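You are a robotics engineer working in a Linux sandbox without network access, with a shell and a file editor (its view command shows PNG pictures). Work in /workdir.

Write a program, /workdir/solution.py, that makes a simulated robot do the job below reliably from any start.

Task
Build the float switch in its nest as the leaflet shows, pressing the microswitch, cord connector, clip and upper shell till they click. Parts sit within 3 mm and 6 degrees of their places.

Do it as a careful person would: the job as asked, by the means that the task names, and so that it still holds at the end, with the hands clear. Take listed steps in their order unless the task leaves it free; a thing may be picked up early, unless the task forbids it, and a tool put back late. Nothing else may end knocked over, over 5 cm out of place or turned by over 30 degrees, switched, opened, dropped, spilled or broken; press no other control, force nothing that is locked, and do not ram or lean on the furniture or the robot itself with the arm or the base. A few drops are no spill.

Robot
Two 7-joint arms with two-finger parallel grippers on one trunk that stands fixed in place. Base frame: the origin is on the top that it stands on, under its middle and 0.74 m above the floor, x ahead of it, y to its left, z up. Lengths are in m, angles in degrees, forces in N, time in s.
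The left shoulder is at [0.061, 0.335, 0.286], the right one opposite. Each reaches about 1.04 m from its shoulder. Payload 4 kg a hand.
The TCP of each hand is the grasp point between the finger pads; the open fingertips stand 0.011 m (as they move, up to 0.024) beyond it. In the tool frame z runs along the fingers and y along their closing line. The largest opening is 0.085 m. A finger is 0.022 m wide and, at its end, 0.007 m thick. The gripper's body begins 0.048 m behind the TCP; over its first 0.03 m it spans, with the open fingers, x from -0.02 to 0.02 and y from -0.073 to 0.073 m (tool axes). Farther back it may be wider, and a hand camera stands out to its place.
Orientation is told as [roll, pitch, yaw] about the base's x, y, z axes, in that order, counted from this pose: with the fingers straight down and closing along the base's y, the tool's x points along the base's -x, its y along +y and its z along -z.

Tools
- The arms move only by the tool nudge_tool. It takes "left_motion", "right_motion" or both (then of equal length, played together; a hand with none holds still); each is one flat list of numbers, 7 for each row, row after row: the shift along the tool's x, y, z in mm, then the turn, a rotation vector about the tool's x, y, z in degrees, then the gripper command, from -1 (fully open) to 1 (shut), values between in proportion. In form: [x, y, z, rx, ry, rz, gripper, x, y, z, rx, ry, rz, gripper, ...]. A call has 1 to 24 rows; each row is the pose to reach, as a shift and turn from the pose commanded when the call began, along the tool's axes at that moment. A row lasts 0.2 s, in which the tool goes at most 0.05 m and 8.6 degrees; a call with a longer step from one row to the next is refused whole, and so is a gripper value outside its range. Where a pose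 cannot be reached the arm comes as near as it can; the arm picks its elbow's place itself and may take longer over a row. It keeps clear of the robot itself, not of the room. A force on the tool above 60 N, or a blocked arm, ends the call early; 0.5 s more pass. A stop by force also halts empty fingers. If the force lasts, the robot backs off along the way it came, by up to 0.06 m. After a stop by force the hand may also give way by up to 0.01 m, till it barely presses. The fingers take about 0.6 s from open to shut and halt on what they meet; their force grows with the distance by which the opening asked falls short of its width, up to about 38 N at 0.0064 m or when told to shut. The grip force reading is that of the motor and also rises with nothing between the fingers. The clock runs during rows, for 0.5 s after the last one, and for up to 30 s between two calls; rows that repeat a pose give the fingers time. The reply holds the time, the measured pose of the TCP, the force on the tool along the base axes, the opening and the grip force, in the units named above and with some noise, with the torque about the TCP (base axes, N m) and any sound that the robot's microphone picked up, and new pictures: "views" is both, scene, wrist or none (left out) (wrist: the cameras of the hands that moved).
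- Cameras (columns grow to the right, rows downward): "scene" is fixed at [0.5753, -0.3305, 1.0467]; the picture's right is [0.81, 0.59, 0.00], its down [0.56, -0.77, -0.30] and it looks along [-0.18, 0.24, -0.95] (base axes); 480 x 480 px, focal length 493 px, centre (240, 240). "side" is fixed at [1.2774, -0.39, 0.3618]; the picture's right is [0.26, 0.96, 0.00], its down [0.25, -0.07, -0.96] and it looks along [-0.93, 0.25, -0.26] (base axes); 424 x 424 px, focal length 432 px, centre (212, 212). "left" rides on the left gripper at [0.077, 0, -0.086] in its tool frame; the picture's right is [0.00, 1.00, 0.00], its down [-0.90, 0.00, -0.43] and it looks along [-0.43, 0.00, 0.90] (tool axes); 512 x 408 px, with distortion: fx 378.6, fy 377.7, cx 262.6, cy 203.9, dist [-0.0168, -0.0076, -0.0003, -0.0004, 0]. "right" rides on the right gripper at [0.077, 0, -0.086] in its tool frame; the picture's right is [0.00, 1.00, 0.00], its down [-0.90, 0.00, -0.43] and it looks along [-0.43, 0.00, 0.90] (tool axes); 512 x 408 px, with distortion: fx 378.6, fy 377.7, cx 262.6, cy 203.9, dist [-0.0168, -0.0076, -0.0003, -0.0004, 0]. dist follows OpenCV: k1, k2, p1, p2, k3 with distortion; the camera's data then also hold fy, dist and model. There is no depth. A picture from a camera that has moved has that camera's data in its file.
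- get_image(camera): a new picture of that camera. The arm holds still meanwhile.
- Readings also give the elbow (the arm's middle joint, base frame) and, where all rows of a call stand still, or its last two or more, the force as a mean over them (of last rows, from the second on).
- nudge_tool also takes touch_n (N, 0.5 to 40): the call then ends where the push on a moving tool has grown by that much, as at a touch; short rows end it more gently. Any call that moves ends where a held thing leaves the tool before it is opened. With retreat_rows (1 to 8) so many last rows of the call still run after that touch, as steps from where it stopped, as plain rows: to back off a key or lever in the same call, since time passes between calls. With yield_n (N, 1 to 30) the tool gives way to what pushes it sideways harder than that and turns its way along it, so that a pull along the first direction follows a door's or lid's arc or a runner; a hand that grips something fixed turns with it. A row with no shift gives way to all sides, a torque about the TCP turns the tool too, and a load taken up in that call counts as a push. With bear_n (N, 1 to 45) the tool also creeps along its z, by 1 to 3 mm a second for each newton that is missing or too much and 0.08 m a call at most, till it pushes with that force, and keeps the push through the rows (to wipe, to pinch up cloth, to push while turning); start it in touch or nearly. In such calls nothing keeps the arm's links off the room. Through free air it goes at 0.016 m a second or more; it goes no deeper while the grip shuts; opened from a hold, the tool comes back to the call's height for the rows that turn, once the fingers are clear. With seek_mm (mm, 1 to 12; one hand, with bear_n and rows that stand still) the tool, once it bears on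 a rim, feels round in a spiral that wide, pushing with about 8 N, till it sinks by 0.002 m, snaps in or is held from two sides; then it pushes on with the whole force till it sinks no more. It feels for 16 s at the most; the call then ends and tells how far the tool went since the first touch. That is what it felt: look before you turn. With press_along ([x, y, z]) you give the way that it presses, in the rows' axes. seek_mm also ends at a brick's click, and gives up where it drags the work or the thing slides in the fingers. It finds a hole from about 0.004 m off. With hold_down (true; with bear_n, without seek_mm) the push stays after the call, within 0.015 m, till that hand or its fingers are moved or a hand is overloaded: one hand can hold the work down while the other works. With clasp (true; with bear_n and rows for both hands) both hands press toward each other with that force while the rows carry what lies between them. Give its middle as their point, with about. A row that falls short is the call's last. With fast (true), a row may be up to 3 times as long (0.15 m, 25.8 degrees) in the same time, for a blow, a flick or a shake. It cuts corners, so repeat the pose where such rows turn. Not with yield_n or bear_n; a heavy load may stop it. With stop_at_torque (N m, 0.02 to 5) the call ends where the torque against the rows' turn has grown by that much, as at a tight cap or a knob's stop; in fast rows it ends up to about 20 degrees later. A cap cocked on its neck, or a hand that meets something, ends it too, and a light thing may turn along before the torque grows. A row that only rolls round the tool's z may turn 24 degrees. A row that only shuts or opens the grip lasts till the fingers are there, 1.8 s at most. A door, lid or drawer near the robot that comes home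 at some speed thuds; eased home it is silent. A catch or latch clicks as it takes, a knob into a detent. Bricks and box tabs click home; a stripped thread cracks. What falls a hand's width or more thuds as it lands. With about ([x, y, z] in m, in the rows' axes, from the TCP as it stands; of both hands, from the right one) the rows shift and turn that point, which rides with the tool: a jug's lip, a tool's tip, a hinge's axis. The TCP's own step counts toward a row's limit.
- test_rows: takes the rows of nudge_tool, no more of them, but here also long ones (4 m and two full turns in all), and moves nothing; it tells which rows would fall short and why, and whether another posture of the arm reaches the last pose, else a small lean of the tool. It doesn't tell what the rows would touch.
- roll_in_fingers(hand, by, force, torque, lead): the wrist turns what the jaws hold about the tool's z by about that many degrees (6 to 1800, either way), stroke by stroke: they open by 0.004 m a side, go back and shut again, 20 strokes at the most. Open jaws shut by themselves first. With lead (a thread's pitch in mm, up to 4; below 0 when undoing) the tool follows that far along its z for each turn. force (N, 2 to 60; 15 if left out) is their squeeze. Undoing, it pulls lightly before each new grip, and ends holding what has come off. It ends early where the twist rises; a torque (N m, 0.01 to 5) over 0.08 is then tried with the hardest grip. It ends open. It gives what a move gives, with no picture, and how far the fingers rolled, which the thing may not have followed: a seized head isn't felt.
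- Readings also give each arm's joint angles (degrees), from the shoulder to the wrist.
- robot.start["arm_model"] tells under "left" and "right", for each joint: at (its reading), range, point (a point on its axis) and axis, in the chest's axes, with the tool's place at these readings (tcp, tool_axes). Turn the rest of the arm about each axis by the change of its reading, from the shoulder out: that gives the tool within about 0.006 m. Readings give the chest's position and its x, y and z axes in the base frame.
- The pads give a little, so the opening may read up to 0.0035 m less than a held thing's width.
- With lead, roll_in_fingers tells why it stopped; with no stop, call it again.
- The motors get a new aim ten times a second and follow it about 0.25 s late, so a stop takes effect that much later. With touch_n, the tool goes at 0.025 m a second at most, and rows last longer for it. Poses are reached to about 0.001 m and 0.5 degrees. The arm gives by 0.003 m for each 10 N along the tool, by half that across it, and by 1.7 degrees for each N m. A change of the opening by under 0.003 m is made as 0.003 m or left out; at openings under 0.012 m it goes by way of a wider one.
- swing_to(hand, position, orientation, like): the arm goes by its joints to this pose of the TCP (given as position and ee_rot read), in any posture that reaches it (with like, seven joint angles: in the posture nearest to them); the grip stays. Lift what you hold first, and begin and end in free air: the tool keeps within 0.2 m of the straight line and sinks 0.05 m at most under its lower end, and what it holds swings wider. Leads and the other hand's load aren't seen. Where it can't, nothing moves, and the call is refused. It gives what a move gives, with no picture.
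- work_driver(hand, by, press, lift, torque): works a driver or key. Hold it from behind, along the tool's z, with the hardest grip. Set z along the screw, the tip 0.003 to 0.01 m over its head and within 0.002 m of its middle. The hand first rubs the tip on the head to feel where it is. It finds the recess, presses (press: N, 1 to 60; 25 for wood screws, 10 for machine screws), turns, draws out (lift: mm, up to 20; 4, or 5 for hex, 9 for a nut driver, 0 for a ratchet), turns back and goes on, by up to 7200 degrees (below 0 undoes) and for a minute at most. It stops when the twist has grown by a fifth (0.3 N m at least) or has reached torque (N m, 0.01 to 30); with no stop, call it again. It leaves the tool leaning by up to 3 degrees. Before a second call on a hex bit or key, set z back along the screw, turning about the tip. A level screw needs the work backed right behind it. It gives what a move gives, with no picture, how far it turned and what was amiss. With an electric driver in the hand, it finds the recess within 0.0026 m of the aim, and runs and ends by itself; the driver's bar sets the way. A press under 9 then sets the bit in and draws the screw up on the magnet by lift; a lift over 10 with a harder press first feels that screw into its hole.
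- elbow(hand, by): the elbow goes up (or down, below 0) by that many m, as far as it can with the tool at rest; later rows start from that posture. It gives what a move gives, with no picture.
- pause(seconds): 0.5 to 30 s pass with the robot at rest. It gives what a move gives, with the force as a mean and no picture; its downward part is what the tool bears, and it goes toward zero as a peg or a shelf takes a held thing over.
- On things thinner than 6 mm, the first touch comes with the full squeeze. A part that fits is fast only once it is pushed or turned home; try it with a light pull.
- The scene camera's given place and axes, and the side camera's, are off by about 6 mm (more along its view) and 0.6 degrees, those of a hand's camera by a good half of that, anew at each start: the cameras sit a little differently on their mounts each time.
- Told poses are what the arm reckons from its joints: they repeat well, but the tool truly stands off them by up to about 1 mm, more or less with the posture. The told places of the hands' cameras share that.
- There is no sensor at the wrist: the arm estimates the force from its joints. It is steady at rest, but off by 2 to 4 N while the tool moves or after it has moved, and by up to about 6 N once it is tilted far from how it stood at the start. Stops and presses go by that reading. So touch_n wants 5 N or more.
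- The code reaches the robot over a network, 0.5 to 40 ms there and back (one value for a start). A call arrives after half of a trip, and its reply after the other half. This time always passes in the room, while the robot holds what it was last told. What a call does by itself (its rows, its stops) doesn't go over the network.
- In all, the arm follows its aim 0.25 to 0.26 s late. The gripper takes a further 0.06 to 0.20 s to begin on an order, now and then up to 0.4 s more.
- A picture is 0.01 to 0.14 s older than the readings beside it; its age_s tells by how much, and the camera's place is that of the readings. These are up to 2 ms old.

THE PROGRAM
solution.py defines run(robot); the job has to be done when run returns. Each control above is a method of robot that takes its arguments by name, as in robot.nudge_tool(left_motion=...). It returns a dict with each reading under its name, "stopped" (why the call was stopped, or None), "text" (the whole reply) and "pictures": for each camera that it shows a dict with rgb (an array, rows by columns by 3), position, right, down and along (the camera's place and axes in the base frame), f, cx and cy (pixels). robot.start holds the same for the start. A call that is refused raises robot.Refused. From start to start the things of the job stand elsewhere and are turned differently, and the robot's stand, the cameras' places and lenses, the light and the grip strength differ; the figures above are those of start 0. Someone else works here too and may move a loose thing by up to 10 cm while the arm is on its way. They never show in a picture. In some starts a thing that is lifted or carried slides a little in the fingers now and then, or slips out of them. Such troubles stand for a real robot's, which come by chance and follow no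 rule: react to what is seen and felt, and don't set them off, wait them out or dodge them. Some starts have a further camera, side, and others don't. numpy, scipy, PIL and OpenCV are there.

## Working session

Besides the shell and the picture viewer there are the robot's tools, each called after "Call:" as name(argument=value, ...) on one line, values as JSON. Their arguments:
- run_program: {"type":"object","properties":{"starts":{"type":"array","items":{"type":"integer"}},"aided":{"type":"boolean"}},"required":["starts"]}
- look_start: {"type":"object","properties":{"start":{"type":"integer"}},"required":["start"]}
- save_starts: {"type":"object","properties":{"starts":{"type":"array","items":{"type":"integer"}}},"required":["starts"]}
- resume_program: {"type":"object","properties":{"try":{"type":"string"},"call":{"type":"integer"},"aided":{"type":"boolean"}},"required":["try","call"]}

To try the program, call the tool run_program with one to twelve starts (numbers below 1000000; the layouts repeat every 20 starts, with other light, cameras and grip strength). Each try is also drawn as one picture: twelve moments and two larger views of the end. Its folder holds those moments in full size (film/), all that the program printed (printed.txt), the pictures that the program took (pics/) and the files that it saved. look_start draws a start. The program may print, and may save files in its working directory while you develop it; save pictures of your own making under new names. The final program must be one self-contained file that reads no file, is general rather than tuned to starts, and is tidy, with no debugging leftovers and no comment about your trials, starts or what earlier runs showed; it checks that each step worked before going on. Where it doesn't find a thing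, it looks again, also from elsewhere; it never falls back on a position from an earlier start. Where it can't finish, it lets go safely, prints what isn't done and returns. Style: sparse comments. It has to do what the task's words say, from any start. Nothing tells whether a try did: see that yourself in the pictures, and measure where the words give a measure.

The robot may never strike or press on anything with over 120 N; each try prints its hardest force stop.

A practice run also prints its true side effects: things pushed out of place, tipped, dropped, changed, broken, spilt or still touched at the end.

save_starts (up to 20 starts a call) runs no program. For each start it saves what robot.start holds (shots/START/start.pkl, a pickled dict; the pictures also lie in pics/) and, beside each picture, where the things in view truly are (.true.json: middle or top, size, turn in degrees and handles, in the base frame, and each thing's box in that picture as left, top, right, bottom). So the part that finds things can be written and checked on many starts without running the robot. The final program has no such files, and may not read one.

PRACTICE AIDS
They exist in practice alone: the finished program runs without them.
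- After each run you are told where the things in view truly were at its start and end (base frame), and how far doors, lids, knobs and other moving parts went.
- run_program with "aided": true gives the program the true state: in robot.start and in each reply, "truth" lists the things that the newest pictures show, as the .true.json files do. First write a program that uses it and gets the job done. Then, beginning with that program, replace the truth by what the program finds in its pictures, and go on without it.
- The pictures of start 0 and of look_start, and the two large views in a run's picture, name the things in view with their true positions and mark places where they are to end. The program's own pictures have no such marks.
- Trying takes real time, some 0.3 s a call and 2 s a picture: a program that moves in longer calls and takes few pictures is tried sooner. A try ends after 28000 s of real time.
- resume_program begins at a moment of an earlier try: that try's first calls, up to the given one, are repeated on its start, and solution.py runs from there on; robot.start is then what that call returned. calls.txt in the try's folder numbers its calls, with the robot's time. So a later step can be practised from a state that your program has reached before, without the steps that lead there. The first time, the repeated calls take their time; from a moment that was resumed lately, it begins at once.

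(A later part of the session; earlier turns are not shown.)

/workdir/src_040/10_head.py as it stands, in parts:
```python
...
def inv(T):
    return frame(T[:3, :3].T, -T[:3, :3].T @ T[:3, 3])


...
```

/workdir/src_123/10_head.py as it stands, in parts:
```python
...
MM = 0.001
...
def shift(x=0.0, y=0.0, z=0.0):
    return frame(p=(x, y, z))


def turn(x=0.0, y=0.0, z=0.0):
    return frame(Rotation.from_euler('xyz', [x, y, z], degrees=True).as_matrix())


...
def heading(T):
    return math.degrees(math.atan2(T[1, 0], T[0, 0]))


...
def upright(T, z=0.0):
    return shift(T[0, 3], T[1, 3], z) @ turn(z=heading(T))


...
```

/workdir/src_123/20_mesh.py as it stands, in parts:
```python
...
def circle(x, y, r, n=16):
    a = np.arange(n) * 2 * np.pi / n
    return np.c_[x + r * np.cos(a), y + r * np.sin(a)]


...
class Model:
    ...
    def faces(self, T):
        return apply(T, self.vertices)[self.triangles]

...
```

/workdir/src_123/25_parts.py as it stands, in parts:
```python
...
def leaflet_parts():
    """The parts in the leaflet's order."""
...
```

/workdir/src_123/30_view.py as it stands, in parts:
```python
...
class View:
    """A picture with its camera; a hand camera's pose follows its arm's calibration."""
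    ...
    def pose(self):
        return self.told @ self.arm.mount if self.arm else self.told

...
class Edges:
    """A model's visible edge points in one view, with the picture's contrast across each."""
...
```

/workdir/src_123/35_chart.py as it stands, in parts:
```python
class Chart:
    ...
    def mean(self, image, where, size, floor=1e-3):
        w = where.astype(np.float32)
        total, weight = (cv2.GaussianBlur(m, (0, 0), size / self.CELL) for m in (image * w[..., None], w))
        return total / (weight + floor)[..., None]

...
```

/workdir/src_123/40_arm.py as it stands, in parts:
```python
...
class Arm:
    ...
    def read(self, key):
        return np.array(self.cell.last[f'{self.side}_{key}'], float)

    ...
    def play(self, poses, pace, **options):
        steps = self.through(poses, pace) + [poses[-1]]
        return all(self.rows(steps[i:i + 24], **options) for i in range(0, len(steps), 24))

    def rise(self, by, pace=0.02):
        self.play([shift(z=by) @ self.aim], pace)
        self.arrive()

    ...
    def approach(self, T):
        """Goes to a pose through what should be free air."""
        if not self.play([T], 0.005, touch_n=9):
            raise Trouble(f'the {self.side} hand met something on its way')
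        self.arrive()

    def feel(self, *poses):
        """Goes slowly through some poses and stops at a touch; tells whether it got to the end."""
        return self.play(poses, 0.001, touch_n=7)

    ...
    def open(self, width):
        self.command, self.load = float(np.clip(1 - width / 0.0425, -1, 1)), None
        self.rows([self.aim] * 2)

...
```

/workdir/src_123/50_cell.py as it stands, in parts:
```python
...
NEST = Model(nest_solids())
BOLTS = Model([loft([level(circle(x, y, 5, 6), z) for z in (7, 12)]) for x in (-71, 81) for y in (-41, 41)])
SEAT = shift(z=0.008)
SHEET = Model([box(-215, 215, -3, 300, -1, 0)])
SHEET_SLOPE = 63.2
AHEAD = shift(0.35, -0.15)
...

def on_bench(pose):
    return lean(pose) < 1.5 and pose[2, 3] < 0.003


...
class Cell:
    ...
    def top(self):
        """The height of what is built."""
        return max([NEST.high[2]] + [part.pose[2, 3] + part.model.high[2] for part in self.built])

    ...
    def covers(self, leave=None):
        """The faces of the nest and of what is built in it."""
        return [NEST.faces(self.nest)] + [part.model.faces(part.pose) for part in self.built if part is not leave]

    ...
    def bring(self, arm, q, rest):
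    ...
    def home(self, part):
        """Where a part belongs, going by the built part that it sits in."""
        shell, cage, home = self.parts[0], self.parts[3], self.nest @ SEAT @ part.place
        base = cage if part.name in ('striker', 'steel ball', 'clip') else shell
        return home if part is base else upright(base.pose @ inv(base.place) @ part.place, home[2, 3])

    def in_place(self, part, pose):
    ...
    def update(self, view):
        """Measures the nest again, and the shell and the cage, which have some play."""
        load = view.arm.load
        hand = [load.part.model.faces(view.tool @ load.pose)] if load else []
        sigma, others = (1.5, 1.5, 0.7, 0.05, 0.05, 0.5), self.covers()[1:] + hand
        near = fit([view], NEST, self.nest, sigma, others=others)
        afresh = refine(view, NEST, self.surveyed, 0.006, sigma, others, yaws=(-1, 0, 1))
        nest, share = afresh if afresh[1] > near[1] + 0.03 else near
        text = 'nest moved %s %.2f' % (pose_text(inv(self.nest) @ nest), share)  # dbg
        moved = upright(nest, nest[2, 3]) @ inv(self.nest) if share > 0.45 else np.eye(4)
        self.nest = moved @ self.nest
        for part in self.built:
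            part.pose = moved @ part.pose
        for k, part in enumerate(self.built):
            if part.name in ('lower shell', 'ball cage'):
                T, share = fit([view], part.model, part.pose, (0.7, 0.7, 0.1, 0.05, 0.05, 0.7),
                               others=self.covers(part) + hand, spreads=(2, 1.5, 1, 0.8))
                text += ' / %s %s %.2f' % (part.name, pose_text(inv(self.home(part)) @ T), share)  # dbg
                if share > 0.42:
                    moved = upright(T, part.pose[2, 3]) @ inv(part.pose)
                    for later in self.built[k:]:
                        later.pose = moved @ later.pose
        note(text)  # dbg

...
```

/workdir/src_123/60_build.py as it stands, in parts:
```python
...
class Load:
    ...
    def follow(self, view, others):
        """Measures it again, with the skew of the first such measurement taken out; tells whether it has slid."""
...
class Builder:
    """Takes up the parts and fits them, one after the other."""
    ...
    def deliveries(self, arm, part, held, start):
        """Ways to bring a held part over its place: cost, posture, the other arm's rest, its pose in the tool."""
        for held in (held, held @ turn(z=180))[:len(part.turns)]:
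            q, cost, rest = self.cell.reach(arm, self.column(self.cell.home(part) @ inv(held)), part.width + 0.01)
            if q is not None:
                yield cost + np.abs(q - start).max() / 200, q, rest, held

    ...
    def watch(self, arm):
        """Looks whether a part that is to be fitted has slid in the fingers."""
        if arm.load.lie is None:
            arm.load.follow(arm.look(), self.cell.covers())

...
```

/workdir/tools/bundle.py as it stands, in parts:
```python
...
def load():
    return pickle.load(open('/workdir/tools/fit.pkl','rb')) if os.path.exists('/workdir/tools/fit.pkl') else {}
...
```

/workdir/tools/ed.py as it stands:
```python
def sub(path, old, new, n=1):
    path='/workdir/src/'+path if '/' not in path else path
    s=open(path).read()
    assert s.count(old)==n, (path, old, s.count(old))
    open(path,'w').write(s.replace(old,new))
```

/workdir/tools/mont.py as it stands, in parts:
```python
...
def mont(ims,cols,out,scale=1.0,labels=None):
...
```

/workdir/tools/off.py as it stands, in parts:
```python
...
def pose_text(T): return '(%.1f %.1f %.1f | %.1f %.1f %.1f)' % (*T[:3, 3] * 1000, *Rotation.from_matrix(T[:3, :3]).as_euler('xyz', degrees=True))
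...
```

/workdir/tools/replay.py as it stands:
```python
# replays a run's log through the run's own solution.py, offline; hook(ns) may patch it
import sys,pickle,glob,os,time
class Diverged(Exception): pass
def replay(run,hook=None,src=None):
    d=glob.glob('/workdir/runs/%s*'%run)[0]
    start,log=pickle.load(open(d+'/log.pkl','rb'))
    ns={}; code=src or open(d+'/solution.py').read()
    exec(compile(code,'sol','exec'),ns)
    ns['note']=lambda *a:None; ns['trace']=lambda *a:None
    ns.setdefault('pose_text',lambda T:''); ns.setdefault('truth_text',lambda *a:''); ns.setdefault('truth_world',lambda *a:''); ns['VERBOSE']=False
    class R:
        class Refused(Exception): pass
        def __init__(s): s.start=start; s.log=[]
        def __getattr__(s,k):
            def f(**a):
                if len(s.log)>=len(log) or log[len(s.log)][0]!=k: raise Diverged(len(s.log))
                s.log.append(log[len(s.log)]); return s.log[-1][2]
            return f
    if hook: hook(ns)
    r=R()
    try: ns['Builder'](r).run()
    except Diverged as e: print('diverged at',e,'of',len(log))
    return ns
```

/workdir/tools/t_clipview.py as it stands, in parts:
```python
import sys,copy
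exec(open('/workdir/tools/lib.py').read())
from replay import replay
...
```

```bash
cd /workdir && sleep 20; cat view/u1.txt | grep -v Trouble | tail -8; ls cache/upd; cat > tools/updlib.py <<'E'
exec(open('/workdir/tools/lib.py').read())
def note(*a): pass
src=open('/workdir/src/50_cell.py').read(); exec(src[:src.index('def on_bench')])
PARTS={p.name:p for p in leaflet_parts()}
def mkview(r):
    v=View(dict(rgb=r['rgb'],f=r['f'][0],fy=r['f'][1],cx=r['c'][0]+0.5,cy=r['c'][1]+0.5,dist=r['dist'],right=r['pose'][:3,0],down=r['pose'][:3,1],along=r['pose'][:3,2],position=r['pose'][:3,3]))
    v.tool=r['tool']; v.fingers=r['fingers']; return v
def tpose(r,name):
    t={t['name']:t for t in r['truth'] or []}.get(name)
    if t is None: return None
    m=PARTS[name].model if name in PARTS else NEST
    return shift(*t['centre'])@turn(z=t['yaw'])@shift(*-(m.low+m.high)/2)
def xyz(T): return np.r_[T[:2,3]/MM,heading(T)]
E
cat > tools/t_up1.py <<'E'
exec(open('/workdir/tools/updlib.py').read())
for f in sorted(glob.glob('/workdir/cache/upd/*.pkl')):
    R=pickle.load(open(f,'rb'))
    if not R[0]['truth']: continue
    offs=[]
    for r in R:
        if not r['built_after']: continue
        sh=r['built_after'][0][1]; rel=inv(r['nest_after']@SEAT)@sh
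        if r['load'] and r['load'][0]=='upper shell':
            U=r['tool']@r['load'][1]
            tu,tl,tn=tpose(r,'upper shell'),tpose(r,'lower shell'),tpose(r,'nest')
            if tu is None or tl is None: print('no truth',[t['name'] for t in r['truth']]); continue
            true=xyz(inv(tl)@tu)
            print(f[-16:-4],r['side'],'h %.0f'%((U[2,3]-0.0175)/MM),'true',true.round(1),'err now',(xyz(inv(sh)@U)-true).round(1),'err nest',(xyz(inv(r['nest_after'])@U)-true).round(1),'mean off',np.mean(offs,0).round(1),'true off',None if tn is None else xyz(inv(tn)@tl).round(1))
        else: offs.append(xyz(rel))
E
python3 tools/t_up1.py
```

```text
The float switch is built.
104_start213 27
The float switch is built.
105_start200 25
The float switch is built.
105_start208 28
The float switch is built.
105_start213 26
104_start202.pkl
104_start204.pkl
104_start210.pkl
104_start213.pkl
105_start200.pkl
105_start208.pkl
105_start213.pkl
106_start161.pkl
106_start170.pkl
106_start171.pkl
106_start175.pkl
106_start184.pkl
106_start193.pkl
106_start215.pkl
106_start222.pkl
122_start247.pkl
104_start202 right h 55 true [1.9 0.  2. ] err now [-0.6 -0.4 -1.2] err nest [-1.1 -0.2 -0.8] mean off [-0.3  0.2  0.2] true off None
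104_start202 right h 25 true [-3.1  0.   1. ] err now [ 0.8 -0.4 -1. ] err nest [-0.2 -0.3 -0.6] mean off [-0.3  0.2  0.2] true off None
104_start202 right h 26 true [-3.1  0.   1. ] err now [ 1.  -0.4 -1. ] err nest [-0.1 -0.2 -0.6] mean off [-0.3  0.2  0.2] true off None
104_start202 right h 27 true [-2.1  1.   1. ] err now [ 2.4 -0.4 -0.9] err nest [ 1.4 -0.2 -0.5] mean off [-0.3  0.2  0.2] true off None
104_start202 right h 26 true [-4.1  0.   1. ] err now [ 1.2  0.1 -0.8] err nest [ 1.1  0.4 -0.4] mean off [-0.3  0.2  0.2] true off None
104_start202 right h 27 true [-1.1  1.   1. ] err now [ 1.3 -0.7 -0.8] err nest [ 1.2 -0.4 -0.4] mean off [-0.3  0.2  0.2] true off None
104_start202 right h 26 true [-3.1  0.   1. ] err now [ 0.6 -0.1 -0.9] err nest [ 0.5  0.2 -0.5] mean off [-0.3  0.2  0.2] true off None
104_start204 right h 57 true [-0.1  0.   0. ] err now [0.2 0.3 0.1] err nest [-0.3  0.6  0.1] mean off [-0.1  0.3  0.1] true off None
104_start204 right h 26 true [-2.1  0.   0. ] err now [ 0.5 -0.4  0.1] err nest [-0.4 -0.1  0.1] mean off [-0.1  0.3  0.1] true off None
104_start210 right h 57 true [-1.1  1.   0. ] err now [ 0.7 -0.4 -0.2] err nest [ 0.1 -0.3  0. ] mean off [-0.  -0.1  0.2] true off None
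104_start210 right h 26 true [-2.1  0.   0. ] err now [ 0.6 -0.3 -0.1] err nest [-0.5 -0.2  0. ] mean off [-0.  -0.1  0.2] true off None
104_start213 right h 57 true [ 0.9 -1.  -1. ] err now [-0.4  0.4  0.7] err nest [-0.5  0.4  0.5] mean off [ 0.3 -0.2  0. ] true off None
104_start213 right h 26 true [-2.1 -0.  -1. ] err now [-0.4 -0.2  0.7] err nest [-0.9 -0.3  0.5] mean off [ 0.3 -0.2  0. ] true off None
105_start200 right h 56 true [-0.1  0.   0. ] err now [ 0.2  0.1 -0. ] err nest [-0.1  0.2 -0.1] mean off [ 0.2  0.2 -0.1] true off None
105_start200 right h 25 true [-2.1  0.   0. ] err now [ 0.1  0.3 -0.1] err nest [-0.6  0.5 -0.2] mean off [ 0.2  0.2 -0.1] true off None
105_start208 right h 57 true [0.9 1.  1. ] err now [-0.4 -0.7 -1.2] err nest [-0.7 -0.7 -1.9] mean off [-0.  -0.2 -0.4] true off None
105_start208 right h 26 true [-2.1 -0.   1. ] err now [ 0.4  0.3 -1.2] err nest [-0.4  0.2 -2. ] mean off [-0.  -0.2 -0.4] true off None
105_start208 right h 27 true [-1.1 -0.   0. ] err now [0.7 0.4 0.1] err nest [ 0.1  0.3 -0.7] mean off [-0.  -0.2 -0.4] true off None
105_start208 right h 27 true [-1.1 -0.   0. ] err now [-0.4  0.4  0.1] err nest [-1.   0.3 -0.6] mean off [-0.  -0.2 -0.4] true off None
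105_start213 right h 56 true [-0.1  0.   0. ] err now [ 0.2 -0.4 -0. ] err nest [-0.5 -0.4 -0.2] mean off [-0.4  0.  -0. ] true off None
105_start213 right h 25 true [-3.1 -1.   0. ] err now [ 0.9  0.4 -0. ] err nest [-0.1  0.4 -0.2] mean off [-0.4  0.  -0. ] true off None
106_start161 right h 55 true [ 2.9 -0.  -1. ] err now [ 0.  -0.6 -0.3] err nest [-0.1 -0.2  0.2] mean off [0.2 0.3 0.4] true off None
106_start161 right h 25 true [-2.1  0.   0. ] err now [-0.9 -0.8 -0.7] err nest [-0.7 -0.5 -0.1] mean off [0.2 0.3 0.4] true off None
106_start161 right h 26 true [-2.1  1.   1. ] err now [-0.3 -0.6 -0.8] err nest [-0.2 -0.3 -0.2] mean off [0.2 0.3 0.4] true off None
106_start161 right h 28 true [-1.1  1.   1. ] err now [ 1.1 -0.5 -0.8] err nest [ 0.9 -0.3 -0.3] mean off [0.2 0.3 0.4] true off None
106_start161 right h 27 true [-2.1  1.   1. ] err now [-0.2 -0.  -0.7] err nest [-0.4  0.1 -0.2] mean off [0.2 0.3 0.4] true off None
106_start161 right h 24 true [-1.1  0.   1. ] err now [ 1.7  0.2 -0.7] err nest [ 1.2  0.3 -0.1] mean off [0.2 0.3 0.4] true off None
106_start161 right h 26 true [-3.1 -1.   1. ] err now [ 1.   0.2 -0.7] err nest [ 0.5  0.4 -0.1] mean off [0.2 0.3 0.4] true off None
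106_start170 right h 56 true [ 0.9  1.  -1. ] err now [0.2 0.1 0.8] err nest [-0.3 -0.2  0.2] mean off [-0.1 -0.2 -0.4] true off None
106_start170 right h 26 true [-3.1 -1.  -1. ] err now [1.2 0.2 0.8] err nest [ 0.1 -0.1  0.2] mean off [-0.1 -0.2 -0.4] true off None
106_start171 left h 58 true [-0.1  0.   0. ] err now [-0.1 -0.3 -0.1] err nest [-0.8 -0.1  0.2] mean off [-0.3  0.2  0.3] true off None
106_start171 left h 26 true [-3.1  0.   0. ] err now [0.5 0.2 0.1] err nest [-0.8  0.4  0.3] mean off [-0.3  0.2  0.3] true off None
106_start175 left h 56 true [-0.8  0.7  1. ] err now [ 0.6 -0.8 -1. ] err nest [ 0.  -1.1 -1. ] mean off [-0.1 -0.3  0. ] true off None
106_start175 left h 25 true [-2.2  0.7  1. ] err now [ 0.5 -0.9 -1. ] err nest [-0.5 -1.2 -1. ] mean off [-0.1 -0.3  0. ] true off None
106_start184 right h 56 true [1.9 2.  0. ] err now [ 0.3 -1.  -1.1] err nest [-0.5 -0.9 -0.9] mean off [-0.2  0.1 -0. ] true off None
106_start184 right h 26 true [-3.1  1.   1. ] err now [ 0.8 -0.7 -1. ] err nest [-0.4 -0.6 -0.7] mean off [-0.2  0.1 -0. ] true off None
106_start184 right h 26 true [-3.1  1.   1. ] err now [ 0.9 -0.6 -1. ] err nest [-0.3 -0.5 -0.7] mean off [-0.2  0.1 -0. ] true off None
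106_start184 right h 24 true [-2.1  0.   1. ] err now [ 1.7  0.2 -0.8] err nest [ 0.7  0.3 -0.5] mean off [-0.2  0.1 -0. ] true off None
106_start184 right h 26 true [-3.1  0.   0. ] err now [ 0.5 -0.1 -0. ] err nest [-0.5  0.1  0.2] mean off [-0.2  0.1 -0. ] true off None
106_start193 left h 56 true [-2.1  1.   0. ] err now [ 0.9  0.2 -0.5] err nest [ 0.3  0.3 -0.5] mean off [-0.2 -0.1 -0. ] true off None
106_start193 left h 26 true [-3.1  0.   0. ] err now [ 1.2 -0.   0.1] err nest [0.  0.2 0.1] mean off [-0.2 -0.1 -0. ] true off None
106_start193 left h 27 true [-1.1  0.   0. ] err now [ 1.  -0.4  0.2] err nest [-0.4 -0.1  0.2] mean off [-0.2 -0.1 -0. ] true off None
106_start193 left h 26 true [-3.1  0.   0. ] err now [ 1.2 -0.1 -0.2] err nest [-0.2  0.1 -0.3] mean off [-0.2 -0.1 -0. ] true off None
106_start215 left h 56 true [-0.1 -0.   0. ] err now [ 0.3 -0.3 -0.1] err nest [-0.  -0.3  0.7] mean off [0.  0.2 0.4] true off None
106_start215 left h 25 true [-2.9  0.   0. ] err now [ 1.6 -0.1 -0.1] err nest [ 0.8 -0.2  0.7] mean off [0.  0.2 0.4] true off None
106_start215 left h 23 true [-1.5  0.   0. ] err now [1.7 0.5 0.5] err nest [0.8 0.6 1.2] mean off [0.  0.2 0.4] true off None
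106_start215 left h 25 true [-2.9 -1.4  0. ] err now [0.2 1.1 0.1] err nest [-0.7  1.   0.8] mean off [0.  0.2 0.4] true off None
106_start222 right h 55 true [2.9 3.  1. ] err now [ 0.8 -0.6 -0.9] err nest [ 0.2 -0.1 -0.6] mean off [0.1 0.4 0.3] true off None
106_start222 right h 26 true [-3.1  1.   1. ] err now [-0.2 -0.8 -0.6] err nest [-0.8 -0.3 -0.3] mean off [0.1 0.4 0.3] true off None
106_start222 right h 26 true [-2.1  0.   1. ] err now [-0.6 -0.1 -1.1] err nest [-0.7  0.2 -0.8] mean off [0.1 0.4 0.3] true off None
122_start247 left h 56 true [-0.1  0.   0. ] err now [-0.3 -0.8  0. ] err nest [-0.9 -0.4  0.3] mean off [-0.4  0.2  0.3] true off None
122_start247 left h 25 true [-2.1  0.   0. ] err now [ 0.7 -0.6 -0. ] err nest [-0.4 -0.2  0.3] mean off [-0.4  0.2  0.3] true off None
122_start247 left h 27 true [-1.1  0.   0. ] err now [ 1.  -0.4 -0.1] err nest [ 0.4 -0.1  0.2] mean off [-0.4  0.2  0.3] true off None
122_start247 left h 26 true [-2.1  0.   0. ] err now [-0.3  0.  -0. ] err nest [-0.9  0.4  0.3] mean off [-0.4  0.2  0.3] true off None
122_start247 left h 27 true [-1.1  0.   0. ] err now [ 1.9 -0.  -0.1] err nest [1.5 0.4 0.2] mean off [-0.4  0.2  0.3] true off None
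122_start247 left h 25 true [-3.1  0.   0. ] err now [ 0.6 -0.7 -0.1] err nest [ 0.3 -0.2  0.2] mean off [-0.4  0.2  0.3] true off None
```

```bash
cd /workdir && export OMP_NUM_THREADS=1 OPENBLAS_NUM_THREADS=1; timeout 400 python3 tools/t_upcases.py 123_start183 | tail -1; cat > tools/t_up2.py <<'E'
exec(open('/workdir/tools/updlib.py').read())
ims=[]
for run,k in (('123_start183',1),('106_start193',1),('106_start170',1)):
    R=[r for r in pickle.load(open('/workdir/cache/upd/%s.pkl'%run,'rb')) if r['load'] and r['load'][0]=='upper shell']
    r=R[k]; v=mkview(r)
    hand=[PARTS['upper shell'].model.faces(r['tool']@r['load'][1])]
    for T in (r['nest_after']@SEAT,r['built_after'][0][1]):
        others=[NEST.faces(r['nest_after'])]+[PARTS[n].model.faces(P) for n,P in r['built_after'][1:]]+hand
        im=(255*(v.rgb[...,::-1]/255)**0.7).astype(np.uint8)
        e=Edges(v,PARTS['lower shell'].model,T,2,others=others)
        en=Edges(v,NEST,r['nest_after'],2,others=[PARTS['lower shell'].model.faces(T)]+others[1:])
        c=e.uv.mean(0).round(); s=4; hx,hy=120,60
        M=np.array([[s,0,s*(hx-c[0])],[0,s,s*(hy-c[1])]],float)
        out=cv2.warpAffine(im,M,(int(2*hx*s),int(2*hy*s)),flags=cv2.INTER_CUBIC)
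        for E,col in ((e,(255,0,255)),(en,(0,255,0))):
            for q in E.uv@M[:,:2].T+M[:,2]: cv2.circle(out,tuple(np.round(q*8).astype(int)),10,col,-1,cv2.LINE_AA,3)
        ims.append(out)
mont(ims,2,'/workdir/view/a.png',1,['']*len(ims))
E
python3 tools/t_up2.py
```

```text
123_start183 122
```

View /workdir/view/a.png

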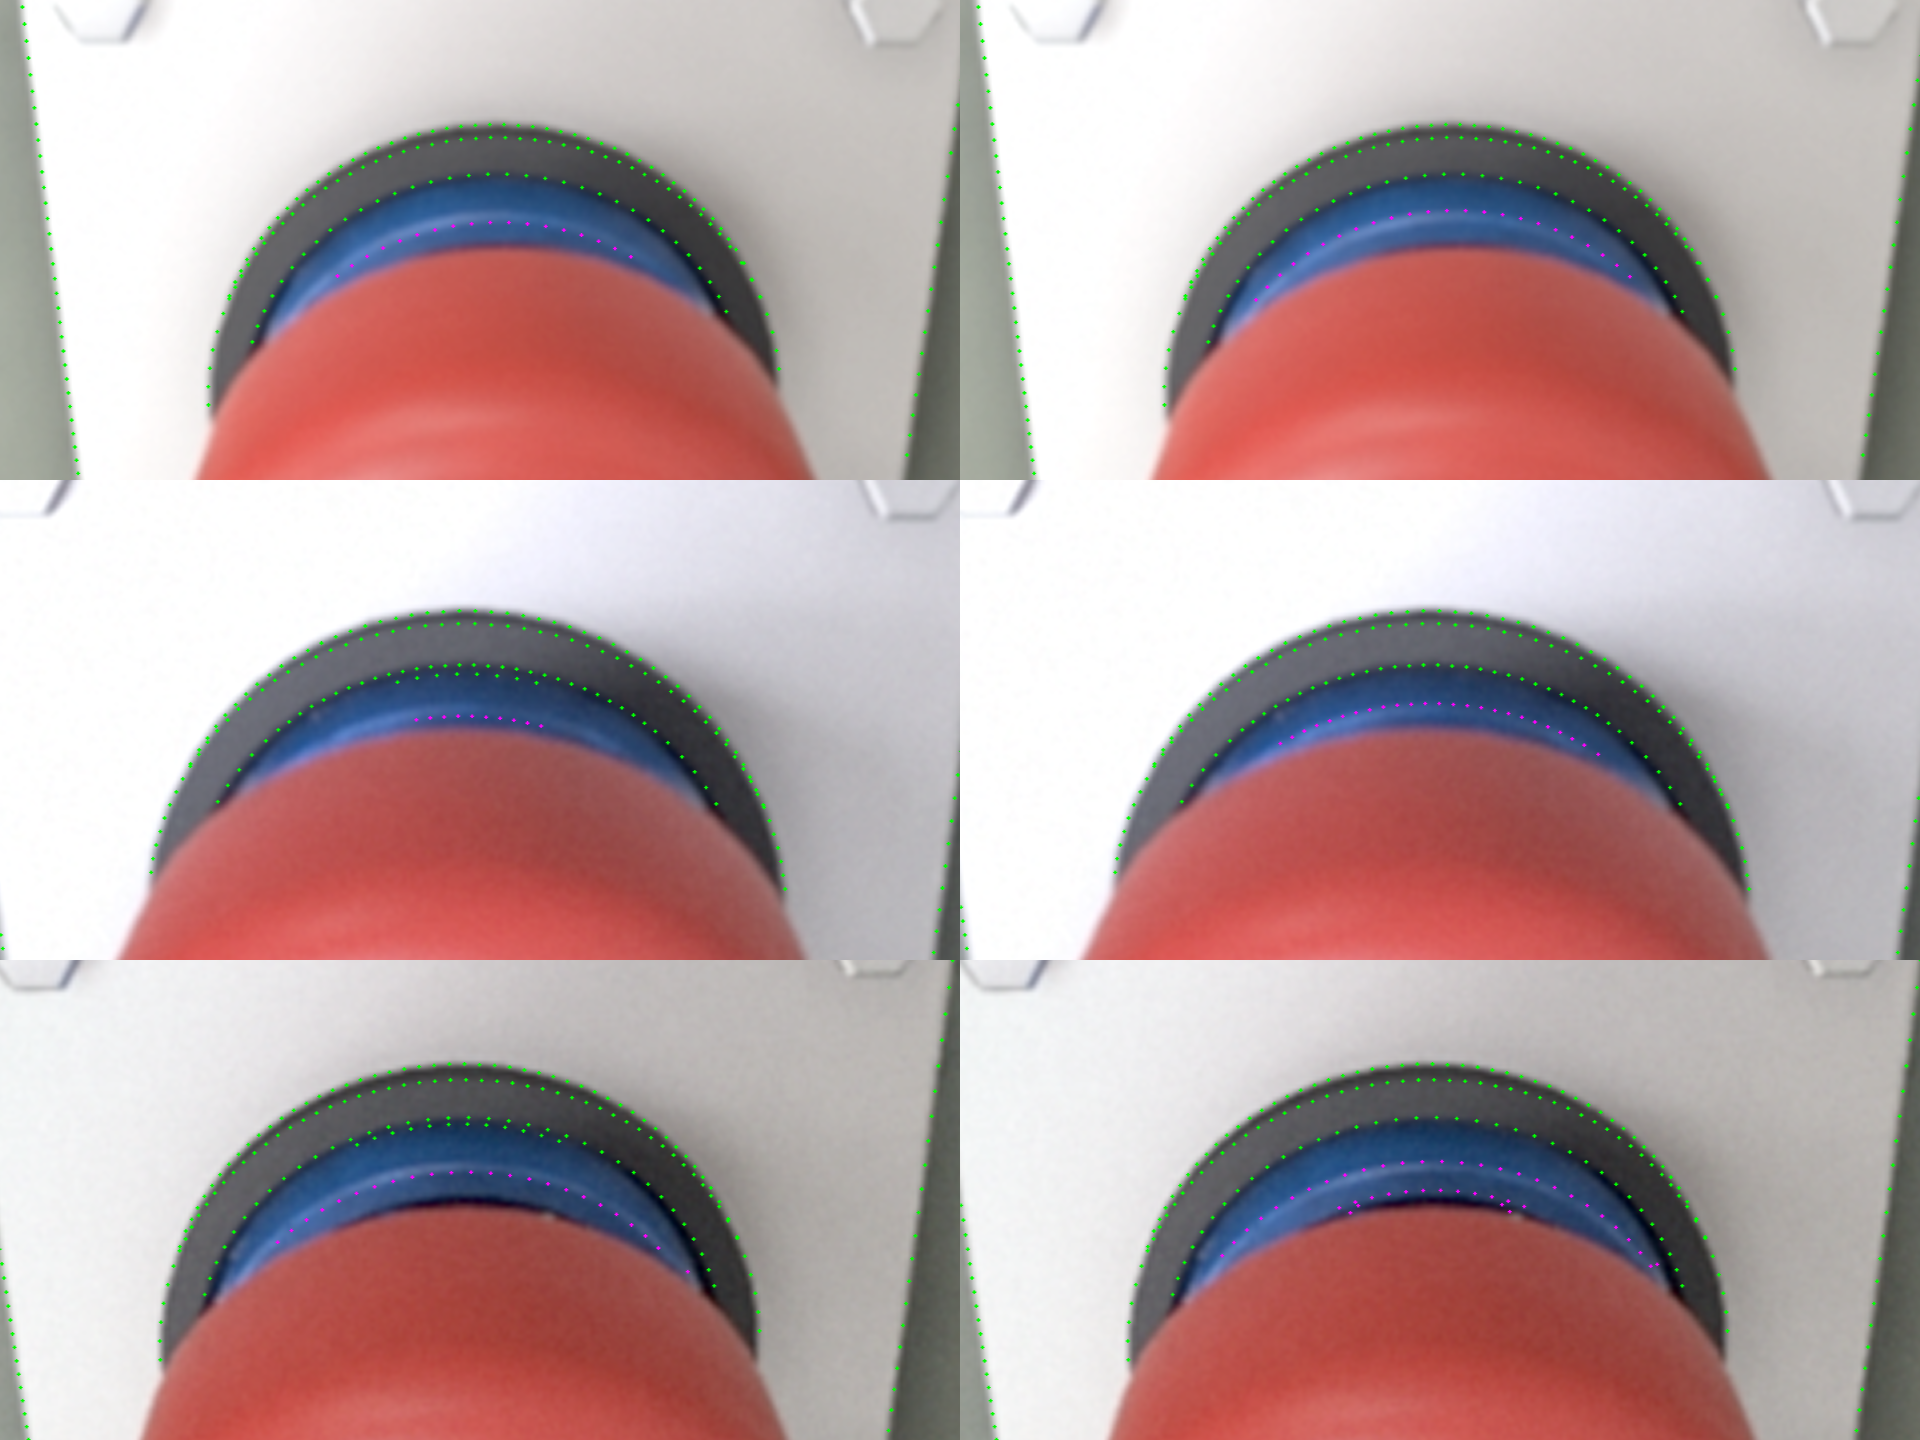

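```bash
cd /workdir && cat tools/build.py; ls tools/x_*.py; cat tools/dbg.py 2>/dev/null | head -80; ls -t tools/*.py | head -30
```

```text
import glob,sys,re
src=''.join(open(f).read() for f in sorted(glob.glob('/workdir/src/*.py')))
if 'final' in sys.argv:
    src=''.join(l for l in src.splitlines(True) if not l.rstrip().endswith('# dbg'))
else:
    src+=open('/workdir/tools/dbg.py').read()
    for f in sys.argv[1:]: src+=open(f).read()
compile(src,'solution.py','exec')
open('/workdir/solution.py','w').write(src); print(len(src.splitlines()),'lines')
tools/x_drag.py
tools/x_drop.py
tools/x_flip.py
tools/x_fresh.py
tools/x_ghost.py
tools/x_kick.py
tools/x_kick2.py
tools/x_mid.py
tools/x_peek.py
tools/x_press.py
tools/x_probe.py
tools/x_prov.py
tools/x_rep.py
tools/x_roll.py
tools/x_side.py
tools/x_slip.py
tools/x_two.py


import pickle, time as _time
np.set_printoptions(precision=4, suppress=True, linewidth=170)
def note(*a):
    line = ' '.join(str(round(float(x), 3) if isinstance(x, (float, np.floating)) else x) for x in a)
    with open('notes.txt', 'a') as f: f.write(line + '\n')
    if line.startswith(('TROUBLE no click', 'END')): print(line[:110], flush=True)
def pose_text(T):
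    return '(%.1f %.1f %.1f | %.1f %.1f %.1f)' % (*T[:3, 3] * 1000, *Rotation.from_matrix(T[:3, :3]).as_euler('xyz', degrees=True))
_TRUTH = {}
VERBOSE = False
def truth_text(cell, p):
    t = _TRUTH.get(p.name.replace('clip', 'cage clip'))
    if not t: return ''
    c = apply(inv(cell.nest @ SEAT), t['centre']) * 1000
    return 'TRUE c(%.1f %.1f %.1f) yaw %.0f tilt %s z %s' % (*c, wrap(t['yaw'] - heading(cell.nest)), t['tilt'], t['foot_top_z'])
def truth_world(p):
    t = _TRUTH.get(p.name.replace('clip', 'cage clip'))
    return '' if not t else 'TRUE c(%.1f %.1f %.1f) yaw %s tilt %s z %s' % (*np.multiply(t['centre'], 1000), t['yaw'], t['tilt'], t['foot_top_z'])
_KEYS = ('hardest press', 'stops so far', 'time', 'left_', 'right_', 'left joints', 'right joints', 'chest', 'picture', 'truth')
def trace(cell, name, a):
    extra = [l for l in cell.last['text'].split('\n') if l and not l.startswith(_KEYS)]
    if extra: note('   [%s t=%.1f]' % (name, cell.last['time']), ' / '.join(extra)[:400])
_run = run
_CASES = []
_astray = Cell.recognise_astray
def _spy_astray(cell, view, part):
    case = dict(part=part.name, first=len(cell.robot.log) - 1, nest=cell.nest, leaflet=cell.leaflet, side=view.arm.side,
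                parts={p.name: (p.pose, p.spot) for p in cell.parts}, built=[p.name for p in cell.built], mount=view.arm.mount)
    t0 = _time.process_time()
    T = _astray(cell, view, part)
    case.update(second=len(cell.robot.log) - 1, found=T, truth=_TRUTH.get(part.name.replace('clip', 'cage clip')))
    note('astray took', _time.process_time() - t0, 'views', case['first'], case['second'])
    _CASES.append(case)
    return T
Cell.recognise_astray = _spy_astray
REPLAY = None
class _Spy:
    def __init__(s, robot):
        s.r = robot; s.start = robot.start; s.Refused = robot.Refused; s.log = []; s.old = []
        if REPLAY:
            import glob
            s.start, old = pickle.load(open(glob.glob('/workdir/runs/' + REPLAY[0])[0] + '/log.pkl', 'rb'))
            s.old = old[:REPLAY[1]]
    def __getattr__(s, k):
        def f(**a):
            if len(s.log) < len(s.old):
                k0, a0, o = s.old[len(s.log)]
                if k0 != k: raise SystemExit('replay diverged at %d: %s / %s' % (len(s.log), k0, k))
                if len(s.log) == len(s.old) - 1: note('>>>>> LIVE')
            else:
                o = getattr(s.r, k)(**a)
            for t in o.get('truth', []) or []: _TRUTH[t['name']] = t
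            s.log.append((k, a, o))
            return o
        return f
def run(robot):
    spy = _Spy(robot); t0 = _time.time()
    try:
        _run(spy)
    finally:
        note('END sim time', max([o.get('time', 0) for _, _, o in spy.log] + [0]), 'calls', len(spy.log), 'real', round(_time.time() - t0))
        pickle.dump(_CASES, open('cases.pkl', 'wb'))
        pickle.dump((dict(spy.start), spy.log), open('log.pkl', 'wb'))
tools/t_up2.py
tools/t_up1.py
tools/updlib.py
tools/t_upcases.py
tools/hastruth.py
tools/upstat.py
tools/recstat2.py
tools/x_ghost.py
tools/recstat.py
tools/t_247.py
tools/x_kick2.py
tools/clipt.py
tools/t_clipview.py
tools/clipstat.py
tools/dragrep.py
tools/x_drag.py
tools/x_fresh.py
tools/dragcov.py
tools/endt.py
tools/x1.py
tools/x_roll.py
tools/ballset.py
tools/x_two.py
tools/blind.py
tools/x_rep.py
tools/hov.py
tools/x_probe.py
tools/tline.py
tools/t_back.py
tools/x_prov.py
```

```bash
cd /workdir && cat > /tmp/e.py <<'E'
exec(open('tools/ed.py').read())
sub('50_cell.py','''        """Where a part belongs, going by the built part that it sits in."""
        shell, cage, home = self.parts[0], self.parts[3], self.nest @ SEAT @ part.place
        base = cage if part.name in ('striker', 'steel ball', 'clip') else shell
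        return home if part is base else upright(base.pose @ inv(base.place) @ part.place, home[2, 3])
''','''        """Where a part belongs, going by the built part that it sits in; the upper shell hides that from view."""
        shell, cage, home = self.parts[0], self.parts[3], self.nest @ SEAT @ part.place
        base = cage if part.name in ('striker', 'steel ball', 'clip') else shell
        return home if 'shell' in part.name else upright(base.pose @ inv(base.place) @ part.place, home[2, 3])
''')
sub('50_cell.py','''                if share > 0.42:
                    moved = upright(T, part.pose[2, 3]) @ inv(part.pose)
''','''                if share > 0.42 and np.linalg.norm((T - self.home(part))[:2, 3]) < PLAY:
                    moved = upright(T, part.pose[2, 3]) @ inv(part.pose)
''')
sub('50_cell.py','''SEAT = shift(z=0.008)
''','''SEAT = shift(z=0.008)
PLAY = 0.0015
''')
E
python3 /tmp/e.py; cat > tools/x_window.py <<'E'

_insert = Builder.insert
def _sweep(self, arm):
    cell, load, part = self.cell, arm.load, arm.load.part
    if part.name != 'upper shell' or getattr(self, 'swept', 0):
        return _insert(self, arm)
    self.swept = 1
    _, q, rest, load.pose = min(self.deliveries(arm, part, load.pose, arm.joints), key=lambda o: o[0])
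    cell.bring(arm, q, rest)
    above = cell.top() + 0.003 - cell.home(part)[2, 3]
    tests = [('A', x, 0, [(x, 14)]) for x in (-1.5, -1.0, -0.5, 0, 0.5, -3, -3.7, -4.4)]
    tests += [('B', x, 0, [(-2.0, 15), (x, 13), (x, 2.5)]) for x in (0, -0.5, 0.5, 1.0, 1.5, -1.0, -1.5, -2.0)]
    tests += [('Y', -0.2, y, [(-2.0, 15), (-0.2, 13), (-0.2, 2.5)]) for y in (0.6, -0.6, 1.2, -1.2)]
    for name, x, y, way in tests:
        for look in range(4):
            view = arm.look()
            slid = load.follow(view, cell.covers())
            cell.update(view)
            goal = cell.home(part) @ shift(0, y * MM)
            arm.approach(goal @ shift(way[0][0] * MM, 0, above) @ inv(load.pose))
            if look and not slid:
                break
        arm.feel(*(goal @ shift(x * MM, 0, z * MM) @ inv(load.pose) for x, z in way))
        self.watch(arm)
        proud = self.proud(part, arm.pose @ load.pose)
        print('WIN', arm.side, name, x, y, pose_text(inv(cell.home(part)) @ arm.pose @ load.pose), 'proud %.1f' % (proud / MM), flush=True)
        load.proof = 1.1
        arm.play([goal @ shift(way[-1][0] * MM, 0, 0.014) @ inv(load.pose)], 0.002) if proud < 0.005 else 0
        arm.rise(above + 0.005 - (arm.pose @ load.pose - cell.home(part))[2, 3])
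    return _insert(self, arm)
Builder.insert = _sweep
E
python3 tools/build.py tools/x_window.py
```

```text
2124 lines
```

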